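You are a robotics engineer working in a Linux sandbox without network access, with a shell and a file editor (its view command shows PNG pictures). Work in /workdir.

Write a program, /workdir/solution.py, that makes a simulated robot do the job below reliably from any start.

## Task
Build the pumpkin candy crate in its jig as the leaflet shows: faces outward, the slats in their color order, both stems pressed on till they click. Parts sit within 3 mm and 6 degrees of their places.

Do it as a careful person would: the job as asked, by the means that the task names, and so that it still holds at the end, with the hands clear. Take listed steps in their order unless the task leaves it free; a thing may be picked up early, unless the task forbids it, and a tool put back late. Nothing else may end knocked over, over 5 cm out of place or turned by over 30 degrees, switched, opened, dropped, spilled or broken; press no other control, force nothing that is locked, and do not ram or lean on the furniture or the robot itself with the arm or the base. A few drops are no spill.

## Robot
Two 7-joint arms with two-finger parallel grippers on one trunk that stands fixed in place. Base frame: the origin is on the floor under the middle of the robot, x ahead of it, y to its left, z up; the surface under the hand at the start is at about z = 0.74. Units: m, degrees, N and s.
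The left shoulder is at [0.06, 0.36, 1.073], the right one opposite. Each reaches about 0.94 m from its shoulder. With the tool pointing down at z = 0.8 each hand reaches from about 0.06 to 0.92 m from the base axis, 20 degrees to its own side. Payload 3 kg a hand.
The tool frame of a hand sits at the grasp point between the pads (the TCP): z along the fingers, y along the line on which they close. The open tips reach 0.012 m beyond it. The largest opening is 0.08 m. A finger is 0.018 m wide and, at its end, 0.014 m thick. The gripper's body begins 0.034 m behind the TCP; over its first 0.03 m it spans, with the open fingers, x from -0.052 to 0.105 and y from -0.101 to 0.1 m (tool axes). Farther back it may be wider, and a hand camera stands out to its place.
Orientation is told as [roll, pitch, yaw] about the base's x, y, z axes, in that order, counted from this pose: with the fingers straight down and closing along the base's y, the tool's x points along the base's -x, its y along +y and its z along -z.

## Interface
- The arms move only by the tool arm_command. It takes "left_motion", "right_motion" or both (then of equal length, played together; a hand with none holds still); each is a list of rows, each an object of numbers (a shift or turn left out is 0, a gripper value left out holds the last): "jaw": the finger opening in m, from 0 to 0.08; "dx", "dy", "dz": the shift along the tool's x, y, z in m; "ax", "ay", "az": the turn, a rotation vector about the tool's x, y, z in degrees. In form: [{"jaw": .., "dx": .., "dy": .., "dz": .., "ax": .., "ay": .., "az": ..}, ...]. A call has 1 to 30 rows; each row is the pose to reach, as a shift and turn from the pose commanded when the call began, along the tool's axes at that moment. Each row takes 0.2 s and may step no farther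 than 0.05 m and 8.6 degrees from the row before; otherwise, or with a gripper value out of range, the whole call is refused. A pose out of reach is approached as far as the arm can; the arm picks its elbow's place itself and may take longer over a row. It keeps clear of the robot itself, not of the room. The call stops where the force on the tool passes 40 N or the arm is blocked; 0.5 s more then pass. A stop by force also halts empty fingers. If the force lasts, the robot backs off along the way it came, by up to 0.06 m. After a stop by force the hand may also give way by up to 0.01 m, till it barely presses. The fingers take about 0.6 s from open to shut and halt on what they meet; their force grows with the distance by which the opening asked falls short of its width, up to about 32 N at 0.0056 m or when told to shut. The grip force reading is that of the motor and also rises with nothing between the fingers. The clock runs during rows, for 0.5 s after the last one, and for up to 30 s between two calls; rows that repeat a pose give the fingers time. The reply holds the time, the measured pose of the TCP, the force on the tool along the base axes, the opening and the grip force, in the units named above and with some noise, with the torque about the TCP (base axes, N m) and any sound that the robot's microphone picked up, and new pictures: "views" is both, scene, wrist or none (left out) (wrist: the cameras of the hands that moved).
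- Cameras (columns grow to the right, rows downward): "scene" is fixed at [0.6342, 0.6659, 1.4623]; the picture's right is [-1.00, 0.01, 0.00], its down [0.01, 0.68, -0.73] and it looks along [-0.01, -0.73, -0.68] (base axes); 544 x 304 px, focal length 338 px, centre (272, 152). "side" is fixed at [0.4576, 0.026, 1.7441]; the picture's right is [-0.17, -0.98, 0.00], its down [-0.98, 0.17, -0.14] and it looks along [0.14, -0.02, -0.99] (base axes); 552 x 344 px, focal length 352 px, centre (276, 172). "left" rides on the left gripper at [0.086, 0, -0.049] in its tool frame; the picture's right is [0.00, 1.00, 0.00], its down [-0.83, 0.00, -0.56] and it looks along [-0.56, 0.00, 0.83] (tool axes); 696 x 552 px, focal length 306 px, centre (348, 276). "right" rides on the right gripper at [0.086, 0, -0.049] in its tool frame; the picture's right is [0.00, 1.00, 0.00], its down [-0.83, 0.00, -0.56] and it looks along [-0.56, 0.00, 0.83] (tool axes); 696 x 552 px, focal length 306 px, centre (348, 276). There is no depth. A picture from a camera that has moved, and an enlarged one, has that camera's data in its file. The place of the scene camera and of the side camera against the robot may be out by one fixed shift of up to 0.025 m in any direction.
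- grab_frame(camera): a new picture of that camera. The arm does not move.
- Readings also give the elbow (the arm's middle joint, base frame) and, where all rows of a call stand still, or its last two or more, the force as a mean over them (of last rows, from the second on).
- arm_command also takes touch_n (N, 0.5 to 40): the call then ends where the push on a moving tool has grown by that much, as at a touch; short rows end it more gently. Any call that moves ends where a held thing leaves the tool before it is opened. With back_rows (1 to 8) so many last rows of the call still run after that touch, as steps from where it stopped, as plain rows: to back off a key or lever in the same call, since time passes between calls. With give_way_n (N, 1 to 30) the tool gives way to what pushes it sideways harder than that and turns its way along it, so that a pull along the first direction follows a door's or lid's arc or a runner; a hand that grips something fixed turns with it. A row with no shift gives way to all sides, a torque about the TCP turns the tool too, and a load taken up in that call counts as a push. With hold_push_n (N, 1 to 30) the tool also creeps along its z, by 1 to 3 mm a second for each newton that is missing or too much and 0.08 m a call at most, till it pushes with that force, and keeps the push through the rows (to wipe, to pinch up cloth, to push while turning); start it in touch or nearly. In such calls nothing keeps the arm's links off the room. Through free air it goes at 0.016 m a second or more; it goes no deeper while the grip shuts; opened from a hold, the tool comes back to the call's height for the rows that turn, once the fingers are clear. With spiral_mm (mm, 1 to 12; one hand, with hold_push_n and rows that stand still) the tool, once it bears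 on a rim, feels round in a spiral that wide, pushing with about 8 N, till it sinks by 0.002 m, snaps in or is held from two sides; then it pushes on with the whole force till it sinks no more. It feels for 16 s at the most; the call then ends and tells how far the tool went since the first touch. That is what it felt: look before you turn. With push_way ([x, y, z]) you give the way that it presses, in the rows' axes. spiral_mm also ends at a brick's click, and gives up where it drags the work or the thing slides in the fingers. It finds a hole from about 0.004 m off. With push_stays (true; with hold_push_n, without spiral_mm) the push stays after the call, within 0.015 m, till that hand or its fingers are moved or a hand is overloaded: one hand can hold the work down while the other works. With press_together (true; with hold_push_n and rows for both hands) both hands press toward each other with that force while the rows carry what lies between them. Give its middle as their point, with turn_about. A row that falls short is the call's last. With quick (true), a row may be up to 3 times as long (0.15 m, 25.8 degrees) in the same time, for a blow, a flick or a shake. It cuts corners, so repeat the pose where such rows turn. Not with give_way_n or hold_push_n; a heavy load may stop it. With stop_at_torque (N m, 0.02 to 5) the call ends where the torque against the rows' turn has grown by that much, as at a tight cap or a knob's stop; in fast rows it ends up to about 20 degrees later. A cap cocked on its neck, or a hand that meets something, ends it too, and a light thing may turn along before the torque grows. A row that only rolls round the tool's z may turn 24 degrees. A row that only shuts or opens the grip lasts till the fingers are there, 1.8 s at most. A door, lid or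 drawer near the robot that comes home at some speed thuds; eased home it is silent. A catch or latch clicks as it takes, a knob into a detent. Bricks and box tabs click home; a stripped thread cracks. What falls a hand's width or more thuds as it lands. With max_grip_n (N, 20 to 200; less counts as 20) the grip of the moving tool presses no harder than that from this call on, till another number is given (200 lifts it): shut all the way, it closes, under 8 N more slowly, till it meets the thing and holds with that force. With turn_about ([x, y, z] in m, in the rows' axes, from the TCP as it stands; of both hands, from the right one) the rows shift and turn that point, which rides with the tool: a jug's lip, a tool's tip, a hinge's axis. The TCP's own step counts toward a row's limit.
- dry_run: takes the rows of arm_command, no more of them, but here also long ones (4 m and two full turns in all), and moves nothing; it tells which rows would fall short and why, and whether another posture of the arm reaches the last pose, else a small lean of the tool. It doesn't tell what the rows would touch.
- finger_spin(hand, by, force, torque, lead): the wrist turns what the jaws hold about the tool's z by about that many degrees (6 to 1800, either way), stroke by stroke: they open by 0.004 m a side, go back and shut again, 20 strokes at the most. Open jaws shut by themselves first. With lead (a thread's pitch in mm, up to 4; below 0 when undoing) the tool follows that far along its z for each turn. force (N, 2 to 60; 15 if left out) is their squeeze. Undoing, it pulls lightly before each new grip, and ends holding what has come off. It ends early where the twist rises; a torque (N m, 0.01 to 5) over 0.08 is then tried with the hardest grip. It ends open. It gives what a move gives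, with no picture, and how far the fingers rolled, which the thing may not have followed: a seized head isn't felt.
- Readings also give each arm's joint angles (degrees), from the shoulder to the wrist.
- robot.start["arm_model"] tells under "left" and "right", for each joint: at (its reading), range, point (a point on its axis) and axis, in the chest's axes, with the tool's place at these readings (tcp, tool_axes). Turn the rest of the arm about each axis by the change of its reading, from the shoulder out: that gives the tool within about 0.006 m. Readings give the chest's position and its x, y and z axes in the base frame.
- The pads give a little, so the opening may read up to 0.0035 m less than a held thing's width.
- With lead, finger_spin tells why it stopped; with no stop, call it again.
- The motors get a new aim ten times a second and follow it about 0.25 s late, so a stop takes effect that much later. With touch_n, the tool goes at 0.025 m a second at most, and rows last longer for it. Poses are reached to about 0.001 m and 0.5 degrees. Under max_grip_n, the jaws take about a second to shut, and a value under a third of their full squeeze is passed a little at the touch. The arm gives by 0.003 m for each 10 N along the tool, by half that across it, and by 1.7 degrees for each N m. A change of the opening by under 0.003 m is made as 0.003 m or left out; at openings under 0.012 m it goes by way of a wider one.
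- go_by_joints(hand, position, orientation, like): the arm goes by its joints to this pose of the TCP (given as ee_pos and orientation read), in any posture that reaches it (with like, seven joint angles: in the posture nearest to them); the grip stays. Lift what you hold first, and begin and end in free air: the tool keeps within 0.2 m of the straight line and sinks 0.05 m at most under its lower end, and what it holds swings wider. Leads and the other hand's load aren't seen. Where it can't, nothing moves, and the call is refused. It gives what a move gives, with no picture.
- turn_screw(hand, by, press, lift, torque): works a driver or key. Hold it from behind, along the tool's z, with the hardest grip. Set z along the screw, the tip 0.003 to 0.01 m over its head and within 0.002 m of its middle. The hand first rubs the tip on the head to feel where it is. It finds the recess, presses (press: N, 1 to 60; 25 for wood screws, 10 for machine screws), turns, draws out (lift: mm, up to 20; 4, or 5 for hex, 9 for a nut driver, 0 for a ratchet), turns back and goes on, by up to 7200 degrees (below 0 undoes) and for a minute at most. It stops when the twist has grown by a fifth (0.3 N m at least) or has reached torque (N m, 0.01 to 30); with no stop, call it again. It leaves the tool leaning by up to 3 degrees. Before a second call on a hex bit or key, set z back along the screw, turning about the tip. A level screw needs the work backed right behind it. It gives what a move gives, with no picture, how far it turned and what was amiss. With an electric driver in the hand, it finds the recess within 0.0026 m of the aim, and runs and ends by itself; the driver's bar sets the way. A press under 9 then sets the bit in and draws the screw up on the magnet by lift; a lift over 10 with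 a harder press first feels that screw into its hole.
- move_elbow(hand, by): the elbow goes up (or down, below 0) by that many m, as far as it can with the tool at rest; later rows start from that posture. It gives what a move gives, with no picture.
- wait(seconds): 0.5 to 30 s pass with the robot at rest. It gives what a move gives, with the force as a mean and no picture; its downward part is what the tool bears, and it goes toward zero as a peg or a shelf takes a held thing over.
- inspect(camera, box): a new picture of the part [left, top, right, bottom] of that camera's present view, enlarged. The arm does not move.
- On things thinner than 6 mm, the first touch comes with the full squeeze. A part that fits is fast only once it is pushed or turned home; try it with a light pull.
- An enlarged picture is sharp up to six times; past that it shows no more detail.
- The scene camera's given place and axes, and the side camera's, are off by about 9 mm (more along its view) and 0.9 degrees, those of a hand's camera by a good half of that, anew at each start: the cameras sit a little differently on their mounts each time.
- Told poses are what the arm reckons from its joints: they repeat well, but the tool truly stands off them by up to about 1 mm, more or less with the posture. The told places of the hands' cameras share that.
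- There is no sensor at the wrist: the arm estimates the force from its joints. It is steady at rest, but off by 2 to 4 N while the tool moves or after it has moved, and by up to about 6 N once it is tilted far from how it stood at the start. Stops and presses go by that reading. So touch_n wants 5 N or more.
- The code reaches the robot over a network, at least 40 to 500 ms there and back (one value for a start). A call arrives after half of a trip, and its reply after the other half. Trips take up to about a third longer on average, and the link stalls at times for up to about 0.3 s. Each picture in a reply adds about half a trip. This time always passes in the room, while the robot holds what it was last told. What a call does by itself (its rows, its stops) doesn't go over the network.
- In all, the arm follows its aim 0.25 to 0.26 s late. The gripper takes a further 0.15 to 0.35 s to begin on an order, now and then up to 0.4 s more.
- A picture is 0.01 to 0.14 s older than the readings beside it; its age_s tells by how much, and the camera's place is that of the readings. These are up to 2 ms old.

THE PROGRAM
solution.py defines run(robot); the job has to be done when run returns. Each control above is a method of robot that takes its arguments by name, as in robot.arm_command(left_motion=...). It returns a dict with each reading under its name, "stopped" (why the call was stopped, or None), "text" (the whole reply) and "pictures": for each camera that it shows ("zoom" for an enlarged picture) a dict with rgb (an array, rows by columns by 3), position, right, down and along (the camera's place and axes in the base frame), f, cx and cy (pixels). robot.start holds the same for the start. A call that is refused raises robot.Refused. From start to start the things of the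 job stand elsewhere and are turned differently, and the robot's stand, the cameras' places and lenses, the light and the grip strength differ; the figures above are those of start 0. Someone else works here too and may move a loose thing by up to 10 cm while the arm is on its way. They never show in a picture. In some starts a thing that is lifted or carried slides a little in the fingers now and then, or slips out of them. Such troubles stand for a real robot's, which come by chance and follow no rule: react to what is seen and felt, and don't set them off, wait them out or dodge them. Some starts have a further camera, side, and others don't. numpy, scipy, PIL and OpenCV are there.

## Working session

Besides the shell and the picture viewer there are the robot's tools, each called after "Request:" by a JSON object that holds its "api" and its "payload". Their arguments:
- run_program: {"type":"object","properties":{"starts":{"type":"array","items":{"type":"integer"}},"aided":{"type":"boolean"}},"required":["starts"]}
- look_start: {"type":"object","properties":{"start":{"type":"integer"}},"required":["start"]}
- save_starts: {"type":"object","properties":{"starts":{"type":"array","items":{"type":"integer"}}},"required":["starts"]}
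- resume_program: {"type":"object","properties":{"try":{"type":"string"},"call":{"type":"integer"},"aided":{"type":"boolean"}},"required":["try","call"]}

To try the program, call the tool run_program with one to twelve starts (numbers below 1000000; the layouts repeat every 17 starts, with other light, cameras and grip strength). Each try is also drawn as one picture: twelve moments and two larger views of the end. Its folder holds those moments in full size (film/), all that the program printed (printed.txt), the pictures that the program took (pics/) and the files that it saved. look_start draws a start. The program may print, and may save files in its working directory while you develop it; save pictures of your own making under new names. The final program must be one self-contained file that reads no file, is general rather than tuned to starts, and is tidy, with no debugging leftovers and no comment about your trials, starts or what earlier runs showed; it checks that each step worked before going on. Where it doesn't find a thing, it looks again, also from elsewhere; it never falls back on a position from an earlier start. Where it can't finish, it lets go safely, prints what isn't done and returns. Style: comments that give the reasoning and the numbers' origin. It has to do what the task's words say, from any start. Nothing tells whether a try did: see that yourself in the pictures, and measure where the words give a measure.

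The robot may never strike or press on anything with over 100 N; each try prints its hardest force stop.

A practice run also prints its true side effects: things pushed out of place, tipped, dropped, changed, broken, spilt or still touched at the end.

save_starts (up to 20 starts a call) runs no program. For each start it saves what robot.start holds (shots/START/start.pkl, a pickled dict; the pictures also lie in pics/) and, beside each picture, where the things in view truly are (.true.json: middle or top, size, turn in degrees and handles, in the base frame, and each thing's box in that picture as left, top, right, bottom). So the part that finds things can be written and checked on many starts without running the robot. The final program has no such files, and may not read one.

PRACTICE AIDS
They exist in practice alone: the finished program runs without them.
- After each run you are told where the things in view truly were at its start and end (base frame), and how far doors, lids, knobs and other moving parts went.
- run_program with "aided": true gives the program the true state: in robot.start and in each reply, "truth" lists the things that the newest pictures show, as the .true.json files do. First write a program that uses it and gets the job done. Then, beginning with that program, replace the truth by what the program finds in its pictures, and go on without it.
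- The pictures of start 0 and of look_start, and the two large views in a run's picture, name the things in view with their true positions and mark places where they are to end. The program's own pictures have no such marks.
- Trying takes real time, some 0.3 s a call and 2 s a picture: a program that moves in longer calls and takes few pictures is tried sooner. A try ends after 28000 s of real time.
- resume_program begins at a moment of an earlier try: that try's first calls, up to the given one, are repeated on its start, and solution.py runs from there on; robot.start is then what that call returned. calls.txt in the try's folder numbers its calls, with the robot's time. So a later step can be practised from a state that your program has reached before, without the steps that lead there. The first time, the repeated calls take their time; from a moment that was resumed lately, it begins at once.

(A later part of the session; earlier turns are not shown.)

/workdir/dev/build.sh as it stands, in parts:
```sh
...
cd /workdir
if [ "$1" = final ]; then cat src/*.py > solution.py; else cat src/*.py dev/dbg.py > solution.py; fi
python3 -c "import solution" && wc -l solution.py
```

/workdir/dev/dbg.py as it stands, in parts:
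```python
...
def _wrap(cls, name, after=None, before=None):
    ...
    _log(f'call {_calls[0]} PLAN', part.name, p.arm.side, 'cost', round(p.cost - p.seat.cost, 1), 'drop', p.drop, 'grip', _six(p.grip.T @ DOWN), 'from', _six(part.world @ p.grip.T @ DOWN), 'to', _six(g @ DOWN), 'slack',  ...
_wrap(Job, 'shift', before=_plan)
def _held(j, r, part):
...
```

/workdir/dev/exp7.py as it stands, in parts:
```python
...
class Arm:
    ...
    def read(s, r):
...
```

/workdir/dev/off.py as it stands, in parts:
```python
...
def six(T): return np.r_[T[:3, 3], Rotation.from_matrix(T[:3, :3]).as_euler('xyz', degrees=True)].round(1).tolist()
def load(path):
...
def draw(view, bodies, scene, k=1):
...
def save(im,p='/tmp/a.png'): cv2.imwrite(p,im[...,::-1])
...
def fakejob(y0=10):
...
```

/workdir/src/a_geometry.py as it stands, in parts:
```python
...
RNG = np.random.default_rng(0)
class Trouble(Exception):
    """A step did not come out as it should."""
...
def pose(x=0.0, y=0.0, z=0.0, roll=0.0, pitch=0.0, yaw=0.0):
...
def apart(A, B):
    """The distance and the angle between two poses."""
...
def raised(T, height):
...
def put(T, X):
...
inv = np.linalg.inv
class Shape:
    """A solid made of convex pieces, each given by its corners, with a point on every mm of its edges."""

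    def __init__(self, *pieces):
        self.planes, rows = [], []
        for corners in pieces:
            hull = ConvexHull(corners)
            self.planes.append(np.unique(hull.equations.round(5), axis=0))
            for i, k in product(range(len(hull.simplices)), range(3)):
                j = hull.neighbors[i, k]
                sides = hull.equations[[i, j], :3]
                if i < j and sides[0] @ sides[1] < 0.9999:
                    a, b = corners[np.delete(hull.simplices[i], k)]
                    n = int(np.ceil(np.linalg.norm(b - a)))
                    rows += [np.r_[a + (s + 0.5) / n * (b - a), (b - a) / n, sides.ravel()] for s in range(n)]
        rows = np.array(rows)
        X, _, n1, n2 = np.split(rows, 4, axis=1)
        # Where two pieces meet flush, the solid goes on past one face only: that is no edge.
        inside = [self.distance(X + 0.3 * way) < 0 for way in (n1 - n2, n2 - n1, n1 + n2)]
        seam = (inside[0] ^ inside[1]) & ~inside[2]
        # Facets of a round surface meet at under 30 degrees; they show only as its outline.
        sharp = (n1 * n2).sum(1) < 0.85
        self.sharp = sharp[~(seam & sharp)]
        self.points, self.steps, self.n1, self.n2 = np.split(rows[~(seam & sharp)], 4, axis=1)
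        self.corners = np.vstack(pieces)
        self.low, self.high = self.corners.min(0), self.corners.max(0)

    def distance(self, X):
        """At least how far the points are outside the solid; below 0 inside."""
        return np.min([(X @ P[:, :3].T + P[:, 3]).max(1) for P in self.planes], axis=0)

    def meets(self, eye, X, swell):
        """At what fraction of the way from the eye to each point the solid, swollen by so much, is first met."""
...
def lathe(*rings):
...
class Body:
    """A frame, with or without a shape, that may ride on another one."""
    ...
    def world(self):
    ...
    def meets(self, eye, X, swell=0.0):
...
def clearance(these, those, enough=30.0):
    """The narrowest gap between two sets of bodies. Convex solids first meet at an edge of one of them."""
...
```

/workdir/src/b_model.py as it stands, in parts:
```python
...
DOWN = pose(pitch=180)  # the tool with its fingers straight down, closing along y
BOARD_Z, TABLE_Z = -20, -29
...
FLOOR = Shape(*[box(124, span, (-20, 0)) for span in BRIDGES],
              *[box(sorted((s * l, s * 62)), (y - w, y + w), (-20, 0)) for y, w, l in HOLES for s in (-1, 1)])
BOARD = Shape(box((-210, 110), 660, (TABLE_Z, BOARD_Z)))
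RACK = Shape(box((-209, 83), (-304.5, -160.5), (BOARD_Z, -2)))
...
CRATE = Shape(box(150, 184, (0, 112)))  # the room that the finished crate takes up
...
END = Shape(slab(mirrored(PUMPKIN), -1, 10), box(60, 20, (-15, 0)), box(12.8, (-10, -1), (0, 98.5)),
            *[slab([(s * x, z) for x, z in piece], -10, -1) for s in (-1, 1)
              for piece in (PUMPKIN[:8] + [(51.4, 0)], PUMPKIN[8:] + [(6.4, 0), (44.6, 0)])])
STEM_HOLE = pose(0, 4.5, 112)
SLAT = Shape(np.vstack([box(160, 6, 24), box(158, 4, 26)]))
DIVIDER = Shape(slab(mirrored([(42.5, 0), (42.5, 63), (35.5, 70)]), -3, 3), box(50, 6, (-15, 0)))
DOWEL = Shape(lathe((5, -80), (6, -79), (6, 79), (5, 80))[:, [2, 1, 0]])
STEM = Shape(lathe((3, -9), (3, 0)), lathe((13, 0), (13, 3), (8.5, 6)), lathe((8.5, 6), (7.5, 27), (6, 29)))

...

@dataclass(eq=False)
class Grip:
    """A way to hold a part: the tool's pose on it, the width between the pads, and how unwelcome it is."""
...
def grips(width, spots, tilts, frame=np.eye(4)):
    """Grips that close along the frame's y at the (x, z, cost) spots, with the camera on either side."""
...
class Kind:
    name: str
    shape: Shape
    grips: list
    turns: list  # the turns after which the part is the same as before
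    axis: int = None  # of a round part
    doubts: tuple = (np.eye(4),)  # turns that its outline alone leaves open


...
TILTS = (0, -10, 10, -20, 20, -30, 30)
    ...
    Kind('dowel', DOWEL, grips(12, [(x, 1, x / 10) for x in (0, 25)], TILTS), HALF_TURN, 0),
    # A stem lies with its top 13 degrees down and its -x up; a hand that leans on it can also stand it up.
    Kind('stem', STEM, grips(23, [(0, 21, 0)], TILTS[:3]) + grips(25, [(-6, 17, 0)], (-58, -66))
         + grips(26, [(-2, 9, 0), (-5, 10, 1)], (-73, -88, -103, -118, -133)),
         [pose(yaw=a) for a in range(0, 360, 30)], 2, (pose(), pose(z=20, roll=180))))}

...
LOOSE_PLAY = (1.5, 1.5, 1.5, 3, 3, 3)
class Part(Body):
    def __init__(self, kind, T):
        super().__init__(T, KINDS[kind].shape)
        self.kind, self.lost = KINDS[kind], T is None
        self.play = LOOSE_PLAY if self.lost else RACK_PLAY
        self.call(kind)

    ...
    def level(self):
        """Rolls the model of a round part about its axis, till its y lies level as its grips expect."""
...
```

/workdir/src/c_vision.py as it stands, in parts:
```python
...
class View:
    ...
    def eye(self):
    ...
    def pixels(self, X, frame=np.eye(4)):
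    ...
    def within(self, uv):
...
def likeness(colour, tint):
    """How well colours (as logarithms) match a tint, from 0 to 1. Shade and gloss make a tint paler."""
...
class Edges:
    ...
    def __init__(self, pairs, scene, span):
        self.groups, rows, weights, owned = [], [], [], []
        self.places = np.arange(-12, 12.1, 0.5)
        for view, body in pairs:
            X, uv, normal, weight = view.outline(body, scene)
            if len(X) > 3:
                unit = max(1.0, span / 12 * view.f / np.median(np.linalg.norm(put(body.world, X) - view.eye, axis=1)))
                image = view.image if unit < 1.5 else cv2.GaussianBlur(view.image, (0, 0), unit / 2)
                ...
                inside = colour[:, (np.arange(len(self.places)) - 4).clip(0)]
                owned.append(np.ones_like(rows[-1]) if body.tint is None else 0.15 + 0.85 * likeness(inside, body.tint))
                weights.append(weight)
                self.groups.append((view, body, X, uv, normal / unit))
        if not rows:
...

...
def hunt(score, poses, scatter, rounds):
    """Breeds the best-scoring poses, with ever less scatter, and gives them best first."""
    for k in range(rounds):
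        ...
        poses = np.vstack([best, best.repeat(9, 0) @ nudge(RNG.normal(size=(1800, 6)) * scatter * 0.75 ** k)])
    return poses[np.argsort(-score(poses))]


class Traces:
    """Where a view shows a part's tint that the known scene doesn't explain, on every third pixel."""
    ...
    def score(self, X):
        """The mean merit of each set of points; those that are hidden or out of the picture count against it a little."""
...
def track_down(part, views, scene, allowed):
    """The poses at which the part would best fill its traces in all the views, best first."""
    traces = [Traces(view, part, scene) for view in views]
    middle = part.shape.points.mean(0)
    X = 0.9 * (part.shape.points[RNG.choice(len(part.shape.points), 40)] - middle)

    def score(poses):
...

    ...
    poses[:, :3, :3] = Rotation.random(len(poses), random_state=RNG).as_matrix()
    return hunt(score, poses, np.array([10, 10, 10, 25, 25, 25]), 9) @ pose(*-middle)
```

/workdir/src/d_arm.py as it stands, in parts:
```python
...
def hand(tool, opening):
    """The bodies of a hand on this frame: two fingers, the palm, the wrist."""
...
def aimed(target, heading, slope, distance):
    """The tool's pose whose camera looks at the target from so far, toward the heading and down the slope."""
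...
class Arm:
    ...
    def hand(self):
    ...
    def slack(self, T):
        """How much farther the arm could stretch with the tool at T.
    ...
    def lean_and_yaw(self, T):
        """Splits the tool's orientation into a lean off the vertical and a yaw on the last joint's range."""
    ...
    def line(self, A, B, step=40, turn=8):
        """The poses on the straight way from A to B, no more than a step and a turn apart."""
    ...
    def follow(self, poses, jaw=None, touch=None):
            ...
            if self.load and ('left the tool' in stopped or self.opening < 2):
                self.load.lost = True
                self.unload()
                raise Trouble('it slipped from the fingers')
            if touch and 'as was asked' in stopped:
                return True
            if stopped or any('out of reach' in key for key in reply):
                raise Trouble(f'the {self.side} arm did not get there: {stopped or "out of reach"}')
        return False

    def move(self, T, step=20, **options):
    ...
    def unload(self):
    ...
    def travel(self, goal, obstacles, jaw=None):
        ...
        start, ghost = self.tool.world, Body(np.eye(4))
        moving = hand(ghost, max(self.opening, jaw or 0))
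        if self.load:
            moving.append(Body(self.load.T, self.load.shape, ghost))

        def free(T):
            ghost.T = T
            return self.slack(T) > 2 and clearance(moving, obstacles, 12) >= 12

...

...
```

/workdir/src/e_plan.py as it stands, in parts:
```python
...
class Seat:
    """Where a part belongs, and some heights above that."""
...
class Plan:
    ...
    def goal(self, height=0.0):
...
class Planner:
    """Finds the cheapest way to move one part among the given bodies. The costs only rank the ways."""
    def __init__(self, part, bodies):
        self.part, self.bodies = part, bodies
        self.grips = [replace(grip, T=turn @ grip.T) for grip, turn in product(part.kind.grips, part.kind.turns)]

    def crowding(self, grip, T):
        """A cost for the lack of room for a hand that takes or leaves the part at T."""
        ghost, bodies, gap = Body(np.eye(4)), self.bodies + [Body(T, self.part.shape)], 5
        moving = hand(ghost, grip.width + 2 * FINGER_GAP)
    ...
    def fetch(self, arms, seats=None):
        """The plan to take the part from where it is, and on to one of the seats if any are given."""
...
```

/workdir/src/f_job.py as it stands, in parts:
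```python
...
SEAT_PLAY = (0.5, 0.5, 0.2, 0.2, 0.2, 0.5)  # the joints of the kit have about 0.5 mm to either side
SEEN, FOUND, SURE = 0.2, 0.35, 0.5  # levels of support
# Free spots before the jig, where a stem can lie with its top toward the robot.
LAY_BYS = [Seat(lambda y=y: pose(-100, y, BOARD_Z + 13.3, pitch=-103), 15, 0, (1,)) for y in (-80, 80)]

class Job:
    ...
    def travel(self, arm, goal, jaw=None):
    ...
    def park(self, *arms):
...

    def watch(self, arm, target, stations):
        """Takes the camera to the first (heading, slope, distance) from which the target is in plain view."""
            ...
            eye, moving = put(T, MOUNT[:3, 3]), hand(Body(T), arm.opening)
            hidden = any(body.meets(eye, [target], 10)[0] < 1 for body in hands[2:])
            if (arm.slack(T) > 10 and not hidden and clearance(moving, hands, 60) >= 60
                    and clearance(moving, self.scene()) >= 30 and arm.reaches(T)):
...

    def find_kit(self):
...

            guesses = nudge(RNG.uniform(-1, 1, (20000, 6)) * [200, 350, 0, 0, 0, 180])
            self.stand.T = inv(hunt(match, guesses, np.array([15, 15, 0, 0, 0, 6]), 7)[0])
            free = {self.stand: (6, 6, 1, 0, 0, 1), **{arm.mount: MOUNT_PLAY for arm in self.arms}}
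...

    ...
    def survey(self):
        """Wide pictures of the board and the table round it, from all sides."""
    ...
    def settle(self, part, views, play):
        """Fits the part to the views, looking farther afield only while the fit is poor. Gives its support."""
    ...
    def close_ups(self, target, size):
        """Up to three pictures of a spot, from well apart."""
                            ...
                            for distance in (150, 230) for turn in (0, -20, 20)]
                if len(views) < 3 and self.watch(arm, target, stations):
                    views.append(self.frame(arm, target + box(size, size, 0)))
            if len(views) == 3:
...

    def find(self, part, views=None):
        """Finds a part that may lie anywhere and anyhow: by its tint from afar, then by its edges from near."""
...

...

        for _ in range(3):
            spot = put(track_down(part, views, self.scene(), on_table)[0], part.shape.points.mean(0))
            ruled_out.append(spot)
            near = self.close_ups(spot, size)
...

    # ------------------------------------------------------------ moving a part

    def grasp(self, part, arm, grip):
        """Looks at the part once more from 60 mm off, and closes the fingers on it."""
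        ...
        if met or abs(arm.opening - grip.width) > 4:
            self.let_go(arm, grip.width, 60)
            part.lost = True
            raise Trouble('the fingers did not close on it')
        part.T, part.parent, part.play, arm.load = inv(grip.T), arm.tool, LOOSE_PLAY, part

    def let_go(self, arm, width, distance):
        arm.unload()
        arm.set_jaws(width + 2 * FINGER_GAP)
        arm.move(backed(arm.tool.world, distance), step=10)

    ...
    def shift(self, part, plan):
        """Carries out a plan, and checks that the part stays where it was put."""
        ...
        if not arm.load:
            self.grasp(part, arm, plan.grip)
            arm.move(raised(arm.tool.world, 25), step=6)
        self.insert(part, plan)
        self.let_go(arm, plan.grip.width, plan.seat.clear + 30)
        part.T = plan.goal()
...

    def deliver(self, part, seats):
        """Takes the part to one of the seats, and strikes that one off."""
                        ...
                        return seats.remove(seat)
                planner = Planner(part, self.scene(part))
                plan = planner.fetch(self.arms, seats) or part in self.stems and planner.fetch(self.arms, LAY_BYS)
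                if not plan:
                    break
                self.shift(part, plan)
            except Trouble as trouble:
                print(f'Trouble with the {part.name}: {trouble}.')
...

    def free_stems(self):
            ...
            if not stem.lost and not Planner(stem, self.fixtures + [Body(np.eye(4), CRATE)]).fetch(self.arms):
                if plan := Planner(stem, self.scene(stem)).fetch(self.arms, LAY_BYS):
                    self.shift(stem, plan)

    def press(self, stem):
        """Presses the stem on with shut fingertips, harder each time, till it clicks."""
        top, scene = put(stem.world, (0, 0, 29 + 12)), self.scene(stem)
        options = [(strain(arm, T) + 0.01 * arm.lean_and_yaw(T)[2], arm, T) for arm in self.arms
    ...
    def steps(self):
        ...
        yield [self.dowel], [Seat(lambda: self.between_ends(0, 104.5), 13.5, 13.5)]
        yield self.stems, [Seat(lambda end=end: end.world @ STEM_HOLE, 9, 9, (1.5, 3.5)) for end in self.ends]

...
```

```bash
cd /workdir && cat > /tmp/t4.py <<'E'
exec(open('dev/off.py').read())
rows=[]
for p in ('012_start0/v006','012_start4/v004','012_start4/v006'):
    views,b,scene=load(f'runs/{p}.pkl')
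    st=Part('stem',b.T); sc=[x for x in scene if x is not b]
    r=[]
    for v in views:
        r.append(cv2.resize(v.rgb,(348,276)))
    t=Traces(views[0],st,sc)
    r.append(cv2.resize(np.uint8(np.dstack([(t.merit+.5).clip(0,1)*255]*3)),(348,276)))
    rows.append(np.hstack(r))
save(np.vstack(rows))
E
python3 /tmp/t4.py
```

```text
(no output)
```

View /tmp/a.png

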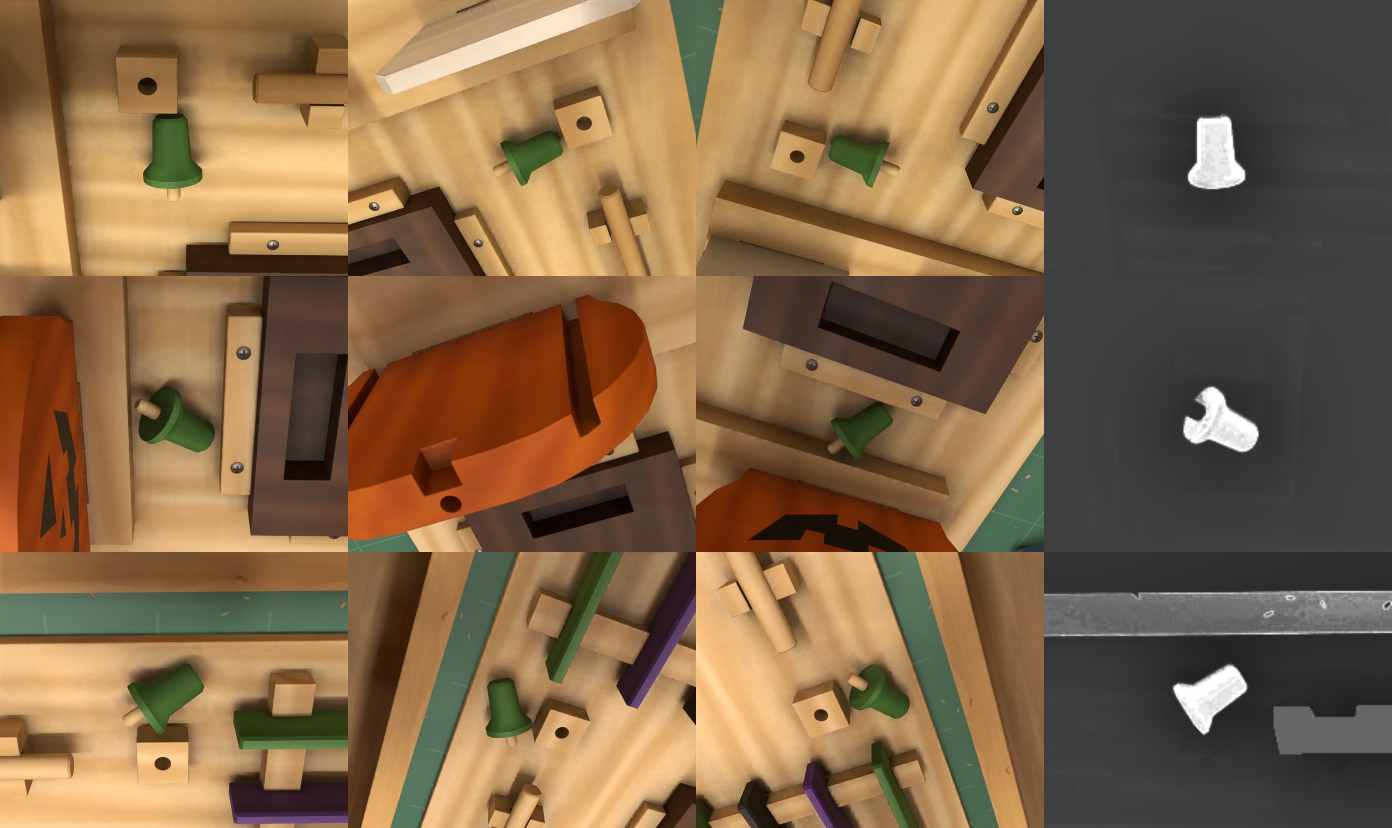

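```bash
cd /workdir && python3 - <<'E'
def sub(path, a, b, n=1):
    s=open(path).read(); assert a in s, (path,a); open(path,'w').write(s.replace(a,b,n))
A='src/a_geometry.py'; B='src/b_model.py'; C='src/c_vision.py'; F='src/f_job.py'
sub(A,'''    def __init__(self, *pieces):
        self.planes, rows = [], []
''','''    def __init__(self, *pieces, paint=-np.inf):
        self.paint, self.planes, rows = paint, [], []  # below the height of its paint it is bare
''')
sub(A,'''    def distance(self, X):''','''    def extremes(self, n):
        """So many of its painted points, each as far as can be from those before."""
        X = self.points[self.points[:, 2] >= self.paint]
        chosen, gaps = [], np.full(len(X), np.inf)
        for _ in range(n):
            chosen.append(X[gaps.argmax()])
            gaps = np.minimum(gaps, np.linalg.norm(X - chosen[-1], axis=1))
        return np.array(chosen)

    def distance(self, X):''')
sub(B,'lathe((8.5, 6), (7.5, 27), (6, 29)))','lathe((8.5, 6), (7.5, 27), (6, 29)), paint=-0.1)')
sub(C,'''                owned.append(np.ones_like(rows[-1]) if body.tint is None else 0.15 + 0.85 * likeness(inside, body.tint))
''','''                owned.append(np.ones_like(rows[-1]) if body.tint is None else 0.15 + 0.85 * likeness(inside, body.tint))
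                owned[-1][X[:, 2] < body.shape.paint] = 1
''')
sub(C,'''    middle = part.shape.points.mean(0)
    X = 0.9 * (part.shape.points[RNG.choice(len(part.shape.points), 40)] - middle)
''','''    X = 0.97 * (part.shape.extremes(60) - part.middle)
''')
sub(C,'pose(*-middle)','pose(*-part.middle)')
sub(B,'''        self.play = LOOSE''','''        self.middle = self.shape.extremes(60).mean(0)
        self.play = LOOSE''')
sub(F,'part.shape.points.mean(0))\n            ruled','part.middle)\n            ruled')
E
cat > /tmp/t5.py <<'E'
exec(open('dev/off.py').read())
j=fakejob()
for p in ('012_start0/v004','012_start0/v006','012_start4/v004','012_start4/v006','012_start4/v083','012_start0/v008'):
    views,b,scene=load(f'runs/{p}.pkl')
    sc=[x for x in scene if x is not b]
    for r in range(3):
        st=Part('stem',b.T); spot=put(b.T,st.middle); t=time.time()
        st.T=track_down(st,views,sc,lambda X:np.linalg.norm(X-spot,axis=1)<60)[0]
        a=(put(st.T,st.middle).round(1),st.T[:3,2].copy())
        j.scene=lambda *w:sc+[st]; j.landmarks=lambda:[x for x in sc if x.shape in (FLOOR,BOARD,RACK,END,SLAT,DOWEL,DIVIDER)]
        s=j.settle(st,views,LOOSE_PLAY)
        print(p,*a,'->',put(st.T,st.middle).round(1),st.T[:3,2],round(s,2),round(time.time()-t,1))
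E
python3 /tmp/t5.py
```

```text
012_start0/v004 [-155.2  122.     4. ] [-0.02  0.05  1.  ] -> [-155.6  121.9    5.8] [-0.01 -0.    1.  ] 0.4 3.5
012_start0/v004 [-154.7  121.7    4.6] [-0.05 -0.05  1.  ] -> [-154.5  121.5    5.8] [-0.01 -0.    1.  ] 0.39 3.4
012_start0/v004 [-154.9  121.5    4.7] [-0.06  0.01  1.  ] -> [-154.9  121.3    5.8] [-0.01 -0.    1.  ] 0.4 4.0
012_start0/v006 [-123.  -113.3   -9.9] [-0.97  0.01 -0.24] -> [-123.2 -113.2   -9.2] [-0.97 -0.06 -0.23] 0.42 4.0
012_start0/v006 [-122.5 -112.5   -8.5] [-0.97 -0.06 -0.25] -> [-123.4 -112.3   -8.7] [-0.97 -0.06 -0.23] 0.4 3.7
012_start0/v006 [-122.9 -112.6   -8.6] [-0.96 -0.06 -0.28] -> [-123.4 -112.7   -8.7] [-0.97 -0.06 -0.23] 0.41 3.9
012_start4/v004 [   7.8 -140.1   -9.3] [ 0.6   0.75 -0.28] -> [   7.8 -139.2   -9.2] [ 0.59  0.76 -0.27] 0.38 3.2
012_start4/v004 [   7.9 -140.8   -8.7] [ 0.54  0.83 -0.15] -> [   8.6 -139.7   -9.1] [ 0.59  0.76 -0.26] 0.37 3.4
012_start4/v004 [   8.4 -141.8  -12.7] [ 0.57  0.79 -0.21] -> [   8.3 -139.9  -10.2] [ 0.59  0.76 -0.26] 0.38 3.6
012_start4/v006 [-188.4  122.5   -9. ] [-0.5   0.86 -0.13] -> [-188.9  124.3   -9.3] [-0.49  0.84 -0.24] 0.39 3.8
012_start4/v006 [-188.5  123.3  -10.9] [-0.43  0.84 -0.32] -> [-189.3  123.8  -10.1] [-0.49  0.84 -0.24] 0.4 4.2
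012_start4/v006 [-188.7  123.1   -8.3] [-0.49  0.8  -0.34] -> [-189.3  124.2   -8.9] [-0.49  0.84 -0.24] 0.39 4.2
012_start4/v083 [   7.9 -141.7   -9.5] [ 0.6   0.79 -0.15] -> [   8.5 -138.9   -8.7] [ 0.58  0.78 -0.23] 0.41 4.1
012_start4/v083 [   7.8 -141.3   -9.5] [ 0.54  0.83 -0.14] -> [   8.3 -138.8   -9. ] [ 0.58  0.78 -0.23] 0.43 3.5
012_start4/v083 [   8.4 -140.9  -11.2] [ 0.53  0.84 -0.12] -> [   8.2 -138.8   -9.5] [ 0.58  0.78 -0.23] 0.42 3.6
012_start0/v008 [133.6 144.  -37.9] [ 0.88 -0.09 -0.47] -> [134.  143.7 -38.9] [ 0.87 -0.09 -0.48] 0.05 3.5
012_start0/v008 [136.1 145.1 -41.6] [ 0.89  0.03 -0.45] -> [135.1 145.9 -42.7] [ 0.9   0.03 -0.44] 0.11 3.5
012_start0/v008 [135.2 147.3 -37.5] [ 0.8   0.53 -0.29] -> [133.8 149.5 -38.8] [ 0.8   0.52 -0.3 ] 0.06 3.2
```

```bash
cd /workdir && cat > /tmp/t6.py <<'E'
exec(open('dev/off.py').read())
j=fakejob(); rows=[]
for p in ('012_start0/v004','012_start0/v006'):
    views,b,scene=load(f'runs/{p}.pkl')
    sc=[x for x in scene if x is not b]
    st=Part('stem',b.T); spot=put(b.T,st.middle)
    st.T=track_down(st,views,sc,lambda X:np.linalg.norm(X-spot,axis=1)<60)[0]
    j.scene=lambda *w:sc+[st]; j.landmarks=lambda:[x for x in sc if x.shape in (FLOOR,BOARD,RACK,END,SLAT,DOWEL,DIVIDER)]
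    s=j.settle(st,views,LOOSE_PLAY); r=[]
    for v in views:
        im=draw(v,[st],sc+[st],2); c=(v.pixels(put(st.world,(0,0,10)))*2).astype(int)
        r.append(im[c[1]-200:c[1]+200,c[0]-200:c[0]+200])
    rows.append(np.hstack(r))
save(np.vstack(rows))
E
python3 /tmp/t6.py
```

```text
(no output)
```

View /tmp/a.png

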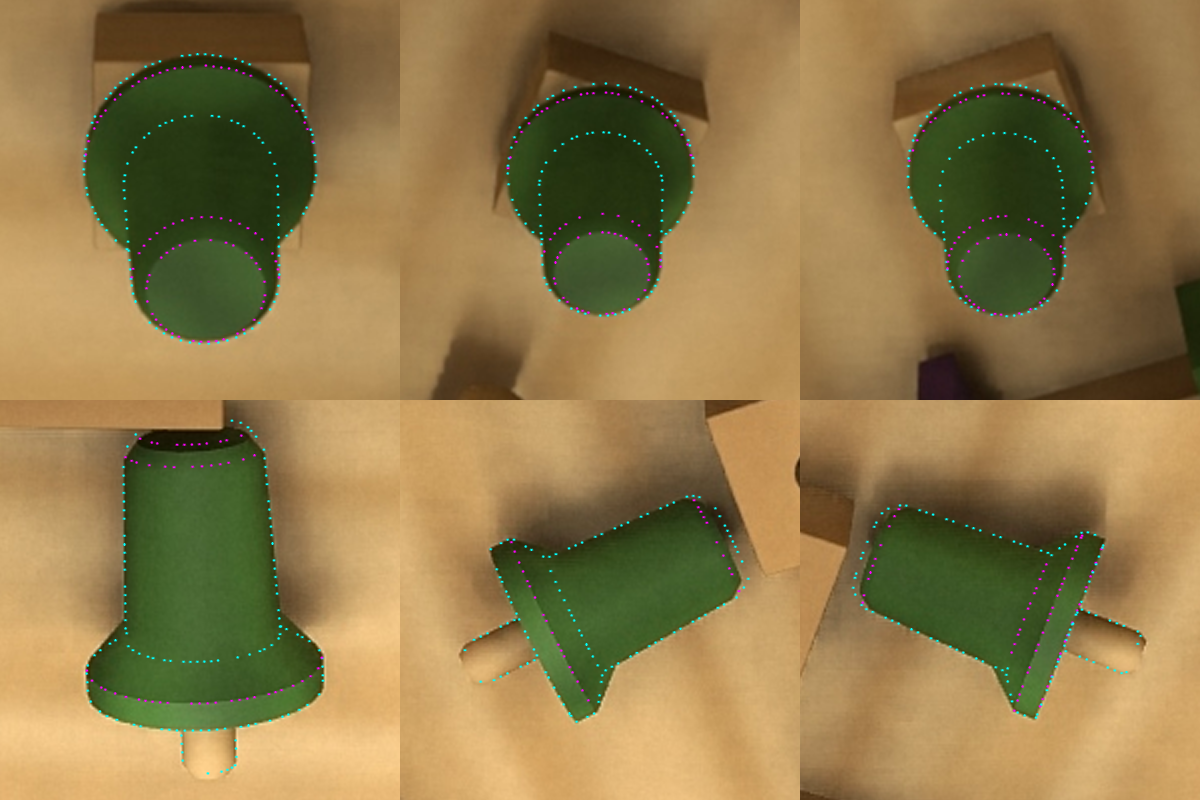

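```bash
cd /workdir && sed -n '64,74p' runs/012_start0/log.txt | cut -c1-170; tail -3 runs/012_start0/calls.txt | cut -c1-200; cat > /tmp/t7.py <<'E'
exec(open('dev/off.py').read())
j=fakejob(10)
import glob
f=sorted(glob.glob('runs/012_start0/v*.pkl'))[-1]
views,b,scene=load(f)
T=views[0].tool.world; a=j.left
print(six(T),a.slack(T))
post = aimed((-50, 40 * a.sign, 0), -60 * a.sign, 45, 600)
print([round(a.slack(X)) for X in a.line(T,post,15)])
print([round(clearance(hand(Body(X),20),scene,30)) for X in a.line(T,post,15)])
E
python3 /tmp/t7.py
```

```text
[  117]   v033 sup 0.63 black slat [48.7, 0.1, 16.8, -0.5, -0.2, 90.5] bias [-0.8  1.1  1.5] [-0.6 -0.7 -0.1]
[  117]     off seat [ 0.3 -0.2  3.8  0.2 -0.5  0. ] in hand [ 0.6 -0.6 -0.5 -1.1  0.2 -0. ] w 5.2 F [ 1.15 -0.2  -0.11]
[  118]   v034 sup 0.62 black slat [48.3, 0.5, 12.9, -1.1, -0.1, 90.5] bias [-1.1  1.1  0.5] [-0.7 -0.6 -0.2]
[  118] call 191 TROUBLE there is no free way for the left hand
Trouble with the black slat: there is no free way for the left hand.
[  118] call 191 TROUBLE there is no free way for the left hand
Trouble with the black slat: there is no free way for the left hand.
[  118] call 191 TROUBLE there is no free way for the left hand
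Trouble with the black slat: there is no free way for the left hand.
[  118] call 191 TROUBLE there is no free way for the left hand
Trouble with the black slat: there is no free way for the left hand.
189 357.6 s inspect
190 357.9 s inspect
191 361.6 s arm_command
[50.5, 46.1, 165.1, -179.2, -0.3, 90.5] -0.9884756763764244
[11, 23, 35, 46, 58, 69, 80, 91, 101, 112, 122, 132, 142, 151, 160, 169, 178, 186, 194, 201, 208, 215, 221, 227, 233, 238, 243, 247, 251, 254]
[30, 30, 30, 30, 30, 30, 30, 30, 30, 30, 30, 30, 30, 30, 30, 30, 30, 30, 30, 30, 30, 30, 30, 30, 30, 30, 30, 30, 30, 30]
```

```bash
cd /workdir && grep -h -o '"name": "crate leaflet"[^}]*' -r shots runs 2>/dev/null | head -3; python3 - <<'E'
import glob,json,pickle
Y0,S=pickle.load(open('/workdir/dev/stems.pkl','rb'))
for n in range(17):
    st=pickle.load(open(f'/workdir/shots/{n}/start.pkl','rb'))
    names=set()
    for f in glob.glob(f'/workdir/shots/{n}/pics/*.true.json'):
        d=json.load(open(f))
        for t in (d if isinstance(d,list) else d.get('things')):
            if 'leaflet' in t['name']: print(n,Y0[n],t)
E
ls runs/012_start0 | head -8; ls runs/011_start1 | head -8
```

```text
calls.txt
film
film.png
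log.txt
pics
printed.txt
solution.py
v001.jpg
calls.txt
film
film.png
log.txt
pics
printed.txt
solution.py
v001.jpg
```

```bash
cd /workdir && cat > /tmp/t8.py <<'E'
exec(open('dev/off.py').read())
views=[]
for k in (2,3,4): views+=load(f'runs/011_start1/v00{k}.pkl')[0]
r=[]
for i in (1,6,7,8,9,4):
    v=views[i]; c=v.pixels(np.array([175,-130,-10.])).astype(int)
    im=np.pad(v.rgb,((100,100),(100,100),(0,0)))[c[1]+40:c[1]+160,c[0]+30:c[0]+170] if v.within(c) else np.zeros((120,140,3),np.uint8)
    r.append(cv2.resize(im[::-1,::-1],None,fx=3,fy=3,interpolation=cv2.INTER_CUBIC))
save(np.vstack([np.hstack(r[:3]),np.hstack(r[3:])]))
E
python3 /tmp/t8.py
```

```text
(no output)
```

View /tmp/a.png

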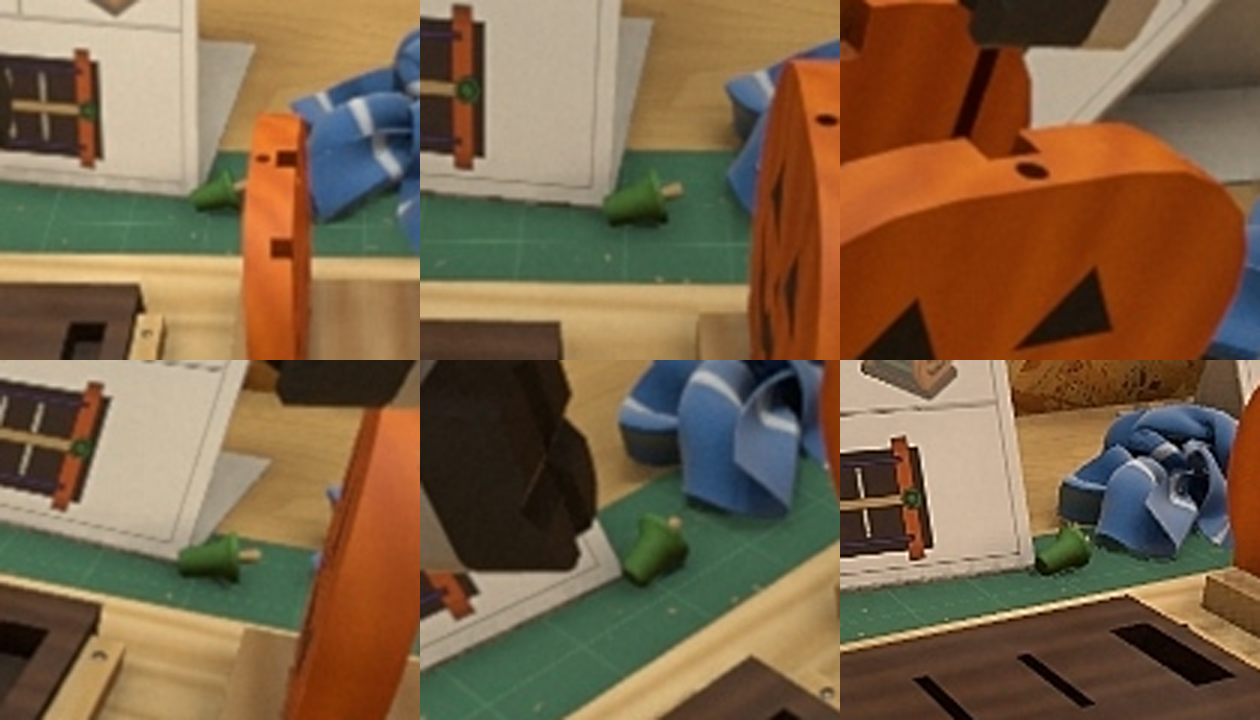

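```bash
cd /workdir && python3 - <<'E'
def sub(path, a, b, n=1):
    s=open(path).read(); assert a in s, (path,a); open(path,'w').write(s.replace(a,b,n))
def cut(path, a, b, new):
    s=open(path).read(); i=s.index(a); j=s.index(b,i); open(path,'w').write(s[:i]+new+s[j:])
A='src/a_geometry.py'; B='src/b_model.py'; C='src/c_vision.py'; D='src/d_arm.py'; P='src/e_plan.py'; F='src/f_job.py'
cut(B,'STEM = Shape(','\n\n','''STEM = Shape(lathe((2.2, -10), (3, -9), (3, 0)), lathe((13, 0), (13, 3), (8.5, 6)),
             lathe((8.5, 6), (7.5, 26), (6, 28)), paint=-0.1)
LYING = pose(z=13.3, pitch=-103)  # a stem at rest on the rims of its flange and top''')
sub(B,'''    doubts: tuple = (np.eye(4),)  # turns that its outline alone leaves open
''','')
sub(B,', 2, (pose(), pose(z=20, roll=180))))}',', 2))}')
cut(B,"    # A stem lies with",'         [pose(yaw=a)','''    # A hand that leans on a lying stem can stand it up; any other grip only serves to lay it elsewhere.
    Kind('stem', STEM, grips(23, [(0, 21, 0)], TILTS[:3]) + grips(25, [(-6, 17, 0)], (-58, -66))
         + [grip for yaw in range(-60, 91, 30) for grip in stem_grips(yaw)],
''')
sub(B,'''@dataclass
class Kind''','''def stem_grips(yaw):
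    """Grips on a lying stem that close at an angle to its girth. It is stubby enough for the pads to span it."""
    frame = inv(LYING) @ pose(-10, yaw=yaw)
    y = put(inv(frame), STEM.corners)[:, 1]
    return grips(np.ptp(y), [(0, z, abs(yaw) / 15) for z in (13.5, 16.5)], (0, -15, 15, -30, 30, -45, 45),
                 frame @ pose(y=(y.min() + y.max()) / 2))


@dataclass
class Kind''')
sub(D,'''            if stopped or any('out of reach' in key for key in reply):
''','''            short = any('out of reach' in key for key in reply) and (apart(self.tool.world, poses[-1]) > 4).any()
            if stopped or short:
''')
sub(D,'''                self.load.lost = True
                self.unload()
''','''                self.load.T = self.load.parent = None
                self.load.lost, self.load = True, None
''')
sub(D,'''return self.slack(T) > 2 and''','''return self.slack(T) > slack and''')
sub(D,'''        moving = hand(ghost, max(self.opening, jaw or 0))
''','''        moving = hand(ghost, max(self.opening, jaw or 0))
        slack = min(3, self.slack(start), self.slack(goal)) - 1
''')
sub(P,'''        self.grips = [replace(grip, T=turn @ grip.T) for grip, turn in product(part.kind.grips, part.kind.turns)]
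''','''        self.grips = [replace(grip, T=turn @ grip.T) for grip, turn in product(part.kind.grips, part.kind.turns)]
        # The pads must meet a loose part from its sides, or they would roll it or scrape on what it lies on.
        self.grips = [grip for grip in self.grips if not any(
            (apart(part.world @ grip.T, T) < (8, 20)).all() for T in part.failed)]
''')
sub(P,'''        # The pads must meet a loose part from its sides, or they would roll it or scrape on what it lies on.
''','')
sub(B,'''        self.play = LOOSE''','''        self.failed = []  # the tool's poses at which the fingers did not get hold of it
        self.play = LOOSE''')
cut(F,'# Free spots before','\n\n','''# Free spots before the jig, where a stem can lie with its top toward the robot.
LAY_BYS = [Seat(lambda y=y: pose(-100, y, BOARD_Z) @ LYING, 15, 0) for y in (-80, 80)]''')
sub(F,'SEEN, FOUND, SURE = 0.2, 0.35, 0.5','SEEN, FOUND, SURE = 0.2, 0.27, 0.5')
sub(F,'''    def watch(self, arm, target, stations):''','''    def watch(self, arm, target, stations, screens=()):''')
sub(F,'''for body in hands[2:])
''','''for body in hands[2:]) or any(
                body.meets(eye, [target])[0] < 1 for body in screens)
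''')
sub(F,'self.watch(arm, target, stations):\n                    views.append(self.frame','self.watch(arm, target, stations, self.scene()):\n                    views.append(self.frame')
cut(F,'    def find(self','    # ------------------------------------------------------------ moving','''    def spots(self, part, views):
        """Places to look for the part: where it was last, then where wide pictures show its tint."""
        if part.T is not None:
            yield put(part.world, part.middle)
        views, tried = views or self.survey(), []

        def allowed(X):
            fresh = [np.linalg.norm(X - spot, axis=1) > 25 for spot in tried]
            return (np.abs(X - (0, 0, 60)) < (330, 450, 90)).all(1) & np.all(fresh, axis=0)

        for _ in range(3):
            tried.append(put(track_down(part, views, self.scene(), allowed), part.middle))
            yield tried[-1]

    def find(self, part, views=None):
        """Finds a part that may lie anywhere and anyhow: by its tint from afar, then by its edges from near."""
        size = np.ptp(part.shape.corners, axis=0).max() + 30
        for spot in self.spots(part, views):
            near = self.close_ups(spot, size)
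            for _ in range(2 * bool(near)):
                part.T = track_down(part, near, self.scene(), lambda X: np.linalg.norm(X - spot, axis=1) < size)
                part.lost = False
                if self.settle(part, near, LOOSE_PLAY) > FOUND:
                    return part.level()
                part.T, part.lost = None, True
        raise Trouble('it is nowhere to be seen')

''')
sub(C,'''The poses at which the part would best fill its traces in all the views, best first.''','''The pose at which the part would best fill its traces in all the views.''')
sub(C,'''25, 25, 25]), 9) @''','''25, 25, 25]), 9) @''')
sub(C,'''    """Breeds the best-scoring poses, with ever less scatter, and gives them best first."""''','''    """Breeds the best-scoring poses, with ever less scatter, and gives the best of all."""''')
sub(C,'''    return poses[np.argsort(-score(poses))]''','''    return poses[score(poses).argmax()]''')
sub(F,'0, 0, 6]), 7)[0])','0, 0, 6]), 7))')
sub(F,'''            self.let_go(arm, grip.width, 60)
''','''            self.let_go(arm, grip.width, 60)
            part.failed.append(goal)
''')
sub(F,'''        part.T, part.parent, part.play, arm.load = inv(grip.T), arm.tool, LOOSE_PLAY, part
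''','''        part.T, part.parent, part.play, arm.load = inv(grip.T), arm.tool, LOOSE_PLAY, part

    def pick(self, part, plan):
        self.grasp(part, plan.arm, plan.grip)
        plan.arm.move(raised(plan.arm.tool.world, 25), step=6)
''')
sub(F,'''            self.grasp(part, arm, plan.grip)
            arm.move(raised(arm.tool.world, 25), step=6)
''','''            self.pick(part, plan)
''')
sub(F,'plan.seat.clear + 30)','min(plan.seat.clear + 30, 90))')
sub(F,'''    def deliver(self''','''    def lay_aside(self, stem):
        """Moves the stem to where any hand can take it as it needs to, if one can get at it now. Tells whether so."""
        plan = Planner(stem, self.scene(stem)).fetch(self.arms, LAY_BYS)
        if plan:
            self.pick(stem, plan)
            self.travel(plan.arm, plan.goal(20) @ plan.grip.T)
            plan.arm.move(plan.goal(0.5) @ plan.grip.T, step=3, touch=8)
            self.let_go(plan.arm, plan.grip.width, 60)
            stem.lost = True  # it may have rolled
            self.find(stem)
            self.park(*self.arms)
        return bool(plan)

    def deliver(self''')
sub(F,'''                planner = Planner(part, self.scene(part))
                plan = planner.fetch(self.arms, seats) or part in self.stems and planner.fetch(self.arms, LAY_BYS)
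                if not plan:
                    break
                self.shift(part, plan)
''','''                if plan := Planner(part, self.scene(part)).fetch(self.arms, seats):
                    self.shift(part, plan)
                elif not (part in self.stems and self.lay_aside(part)):
                    break
''')
sub(F,'''                if plan := Planner(stem, self.scene(stem)).fetch(self.arms, LAY_BYS):
                    self.shift(stem, plan)
''','''                self.lay_aside(stem)
''')
sub(F,'(0, 0, 29 + 12)','(0, 0, 28 + 12)')
sub(F,'STEM_HOLE, 9, 9,','STEM_HOLE, 10, 10,')
sub('dev/dbg.py',"_wrap(Job, 'shift', before=_plan)","_wrap(Job, 'pick', before=_plan)")
E
cat > /tmp/t9.py <<'E'
exec(open('dev/off.py').read())
cases=[(10,(168,-138,-29),-95),(10,(168,-138,-29),-80),(60,(8,-140,-20),53+180),(10,(-123,-113,-20),3),(60,(-189,124,-20),120+180),(-90,(-100,-80,-20),0),(60,(-100,-80,-20),0),(-90,(-100,80,-20),0),(60,(-100,80,-20),0)]
for y0,(x,y,z),yaw in cases:
    j=fakejob(y0); st=j.stems[0]; st.lost=False
    st.T=pose(x,y,z,yaw=yaw)@pose(12)@LYING
    def show(tag,p,t):
        print('  ',tag,p and (p.arm.side,round(p.cost,1),round(p.grip.width),'at',six(st.world@p.grip.T@DOWN),'to',p.seat and six(p.goal(p.drop)@p.grip.T@DOWN),p.drop),round(time.time()-t,1))
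    print(y0,x,y,st.T[:3,2])
    t=time.time(); show('final any',Planner(st,j.fixtures+[Body(np.eye(4),CRATE)]).fetch(j.arms),t)
    j.ends[0].T=pose(0,82)
    t=time.time(); show('aside',Planner(st,j.scene(st)).fetch(j.arms,LAY_BYS),t)
    j.ends[1].T=pose(0,-82,yaw=180); j.dividers[0].T=pose(0,24); j.dividers[1].T=pose(0,-24); j.dowel.T=pose(0,0,104.5,yaw=90)
    for k,s in enumerate(j.slats): s.T=pose(48*(-1)**k,0,13+26*(k//2),yaw=90)
    t=time.time(); show('direct',Planner(st,j.scene(st)).fetch(j.arms,[Seat(lambda e=e:e.world@STEM_HOLE,10,10,(1.5,3.5)) for e in j.ends]),t)
E
python3 /tmp/t9.py | cut -c1-200
```

```text
10 168 -138 [ 0.08  0.97 -0.22]
   final any None 0.2
   aside None 0.2
   direct None 0.1
10 168 -138 [-0.17  0.96 -0.22]
   final any None 0.2
   aside None 0.1
   direct None 0.1
60 8 -140 [ 0.59  0.78 -0.22]
   final any ('right', np.float64(7.1), 30, 'at', [5.8, -141.5, -3.5, 0.0, -15.0, 83.0], 'to', None, 0.0) 0.9
   aside ('right', np.float64(11.8), 30, 'at', [5.8, -141.5, -3.5, 0.0, -0.0, 83.0], 'to', [-109.5, 79.1, -3.5, 0.0, 0.0, -150.0], 0) 3.1
   direct None 0.4
10 -123 -113 [-0.97 -0.05 -0.22]
   final any ('left', np.float64(5.1), 26, 'at', [-121.0, -112.9, -3.5, 0.0, -15.0, 3.0], 'to', None, 0.0) 0.8
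   aside ('left', np.float64(7.5), 30, 'at', [-120.4, -113.8, -3.5, 0.0, 0.0, -147.0], 'to', [-109.5, 79.1, -3.5, 0.0, 0.0, -150.0], 0) 5.6
   direct ('left', np.float64(18.2), 25, 'at', [-128.9, -113.3, -4.7, -0.0, 37.0, -177.0], 'to', [0.0, 92.5, 130.5, -0.0, -66.0, -90.0], 1.5) 1.2
60 -189 124 [-0.49  0.84 -0.22]
   final any ('left', np.float64(5.2), 36, 'at', [-188.0, 122.2, -3.5, -0.0, -0.0, 0.0], 'to', None, 0.0) 0.7
   aside None 7.1
   direct ('right', np.float64(22.3), 30, 'at', [-188.5, 121.4, -3.5, 0.0, 45.0, 150.0], 'to', [-5.2, 87.4, 122.0, -48.1, -49.1, 32.7], 1.5) 0.8
-90 -100 -80 [-0.97  0.   -0.22]
   final any ('left', np.float64(9.9), 26, 'at', [-98.0, -80.0, -3.5, 0.0, -30.0, 0.0], 'to', None, 0.0) 1.5
   aside ('right', np.float64(1.5), 26, 'at', [-98.0, -80.0, -3.5, 0.0, -0.0, 0.0], 'to', [-110.0, -80.0, -3.5, 0.0, -0.0, 0.0], 0) 3.1
   direct ('left', np.float64(18.6), 25, 'at', [-105.9, -80.0, -4.7, 0.0, 45.0, 180.0], 'to', [0.0, 92.5, 132.5, 0.0, -58.0, -90.0], 3.5) 1.2
60 -100 -80 [-0.97  0.   -0.22]
   final any ('left', np.float64(9.9), 26, 'at', [-98.0, -80.0, -3.5, 0.0, -30.0, 0.0], 'to', None, 0.0) 1.6
   aside ('right', np.float64(1.5), 26, 'at', [-98.0, -80.0, -3.5, 0.0, -0.0, 0.0], 'to', [-110.0, -80.0, -3.5, 0.0, -0.0, 0.0], 0) 3.4
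   direct ('right', np.float64(18.4), 25, 'at', [-105.9, -80.0, -4.7, 0.0, 45.0, 180.0], 'to', [-0.0, -92.5, 132.5, -0.0, -58.0, 90.0], 3.5) 1.3
-90 -100 80 [-0.97  0.   -0.22]
   final any ('left', np.float64(9.9), 26, 'at', [-98.0, 80.0, -3.5, 0.0, -30.0, 0.0], 'to', None, 0.0) 1.5
   aside ('right', np.float64(11.4), 30, 'at', [-97.5, 80.9, -3.5, 0.0, 15.0, 150.0], 'to', [-109.5, -79.1, -3.5, 0.0, 15.0, 150.0], 0) 5.9
   direct ('left', np.float64(18.4), 25, 'at', [-105.9, 80.0, -4.7, 0.0, 45.0, 180.0], 'to', [0.0, 92.5, 132.5, 0.0, -58.0, -90.0], 3.5) 1.3
60 -100 80 [-0.97  0.   -0.22]
   final any ('left', np.float64(9.9), 26, 'at', [-98.0, 80.0, -3.5, 0.0, -30.0, 0.0], 'to', None, 0.0) 1.5
   aside ('right', np.float64(11.4), 30, 'at', [-97.5, 80.9, -3.5, 0.0, 15.0, 150.0], 'to', [-109.5, -79.1, -3.5, 0.0, 15.0, 150.0], 0) 6.0
   direct ('right', np.float64(18.6), 25, 'at', [-105.9, 80.0, -4.7, 0.0, 45.0, 180.0], 'to', [-0.0, -92.5, 132.5, -0.0, -58.0, 90.0], 3.5) 1.3
```

```bash
cd /workdir && cat > /tmp/t10.py <<'E'
exec(open('dev/off.py').read())
j=fakejob(10); st=j.stems[0]; st.lost=False
st.T=pose(168,-138,-29,yaw=-90)@pose(12)@LYING; j.ends[0].T=pose(0,82)
P=Planner(st,j.scene(st))
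for yaw in (-60,-45,-30,30,45,60,75,90):
  out=[]
  for tilt in (35,45,52,60,-35,-45,-52,-60):
    best=None
    for z in (13.5,16.5):
      for cam in (0,180):
        frame = inv(LYING) @ pose(-10, yaw=yaw); y = put(inv(frame), STEM.corners)[:, 1]
        g=Grip(frame@pose(y=(y.min()+y.max())/2)@pose(0,0,z,pitch=tilt)@pose(yaw=cam)@DOWN,np.ptp(y))
        T=st.world@g.T; s=j.right.slack(T)
        if s>-25:
            c=P.crowding(g,st.world)
            if best is None or c<best[2]: best=(tilt,round(s),round(c,1),z,cam,round(j.right.lean_and_yaw(T)[2]))
    if best: out.append(tuple(map(float,best)))
  print(yaw,out)
E
python3 /tmp/t10.py
```

```text
-60 [(35.0, -9.0, 5.2, 16.5, 0.0, 150.0), (45.0, -2.0, inf, 13.5, 0.0, 150.0), (52.0, -1.0, inf, 13.5, 0.0, 150.0), (60.0, -2.0, inf, 13.5, 0.0, 150.0)]
-45 [(35.0, -16.0, 5.2, 16.5, 0.0, 165.0), (45.0, -8.0, inf, 13.5, 0.0, 165.0), (52.0, -4.0, inf, 13.5, 0.0, 165.0), (60.0, -2.0, inf, 13.5, 0.0, 165.0)]
-30 [(45.0, -22.0, inf, 13.5, 0.0, 180.0), (52.0, -19.0, inf, 13.5, 0.0, 180.0), (60.0, -17.0, inf, 13.5, 0.0, 180.0)]
30 []
45 []
60 [(-45.0, -21.0, 5.7, 16.5, 180.0, 90.0), (-52.0, -18.0, inf, 13.5, 0.0, 90.0), (-60.0, -16.0, inf, 13.5, 0.0, 90.0)]
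75 [(-35.0, -15.0, 5.2, 16.5, 180.0, 105.0), (-45.0, -6.0, 5.0, 16.5, 180.0, 105.0), (-52.0, -4.0, inf, 13.5, 0.0, 75.0), (-60.0, -2.0, inf, 13.5, 0.0, 75.0)]
90 [(-35.0, -9.0, 5.2, 16.5, 180.0, 120.0), (-45.0, -1.0, 5.0, 16.5, 180.0, 120.0), (-52.0, -1.0, inf, 13.5, 0.0, 60.0), (-60.0, -2.0, inf, 13.5, 0.0, 60.0)]
```

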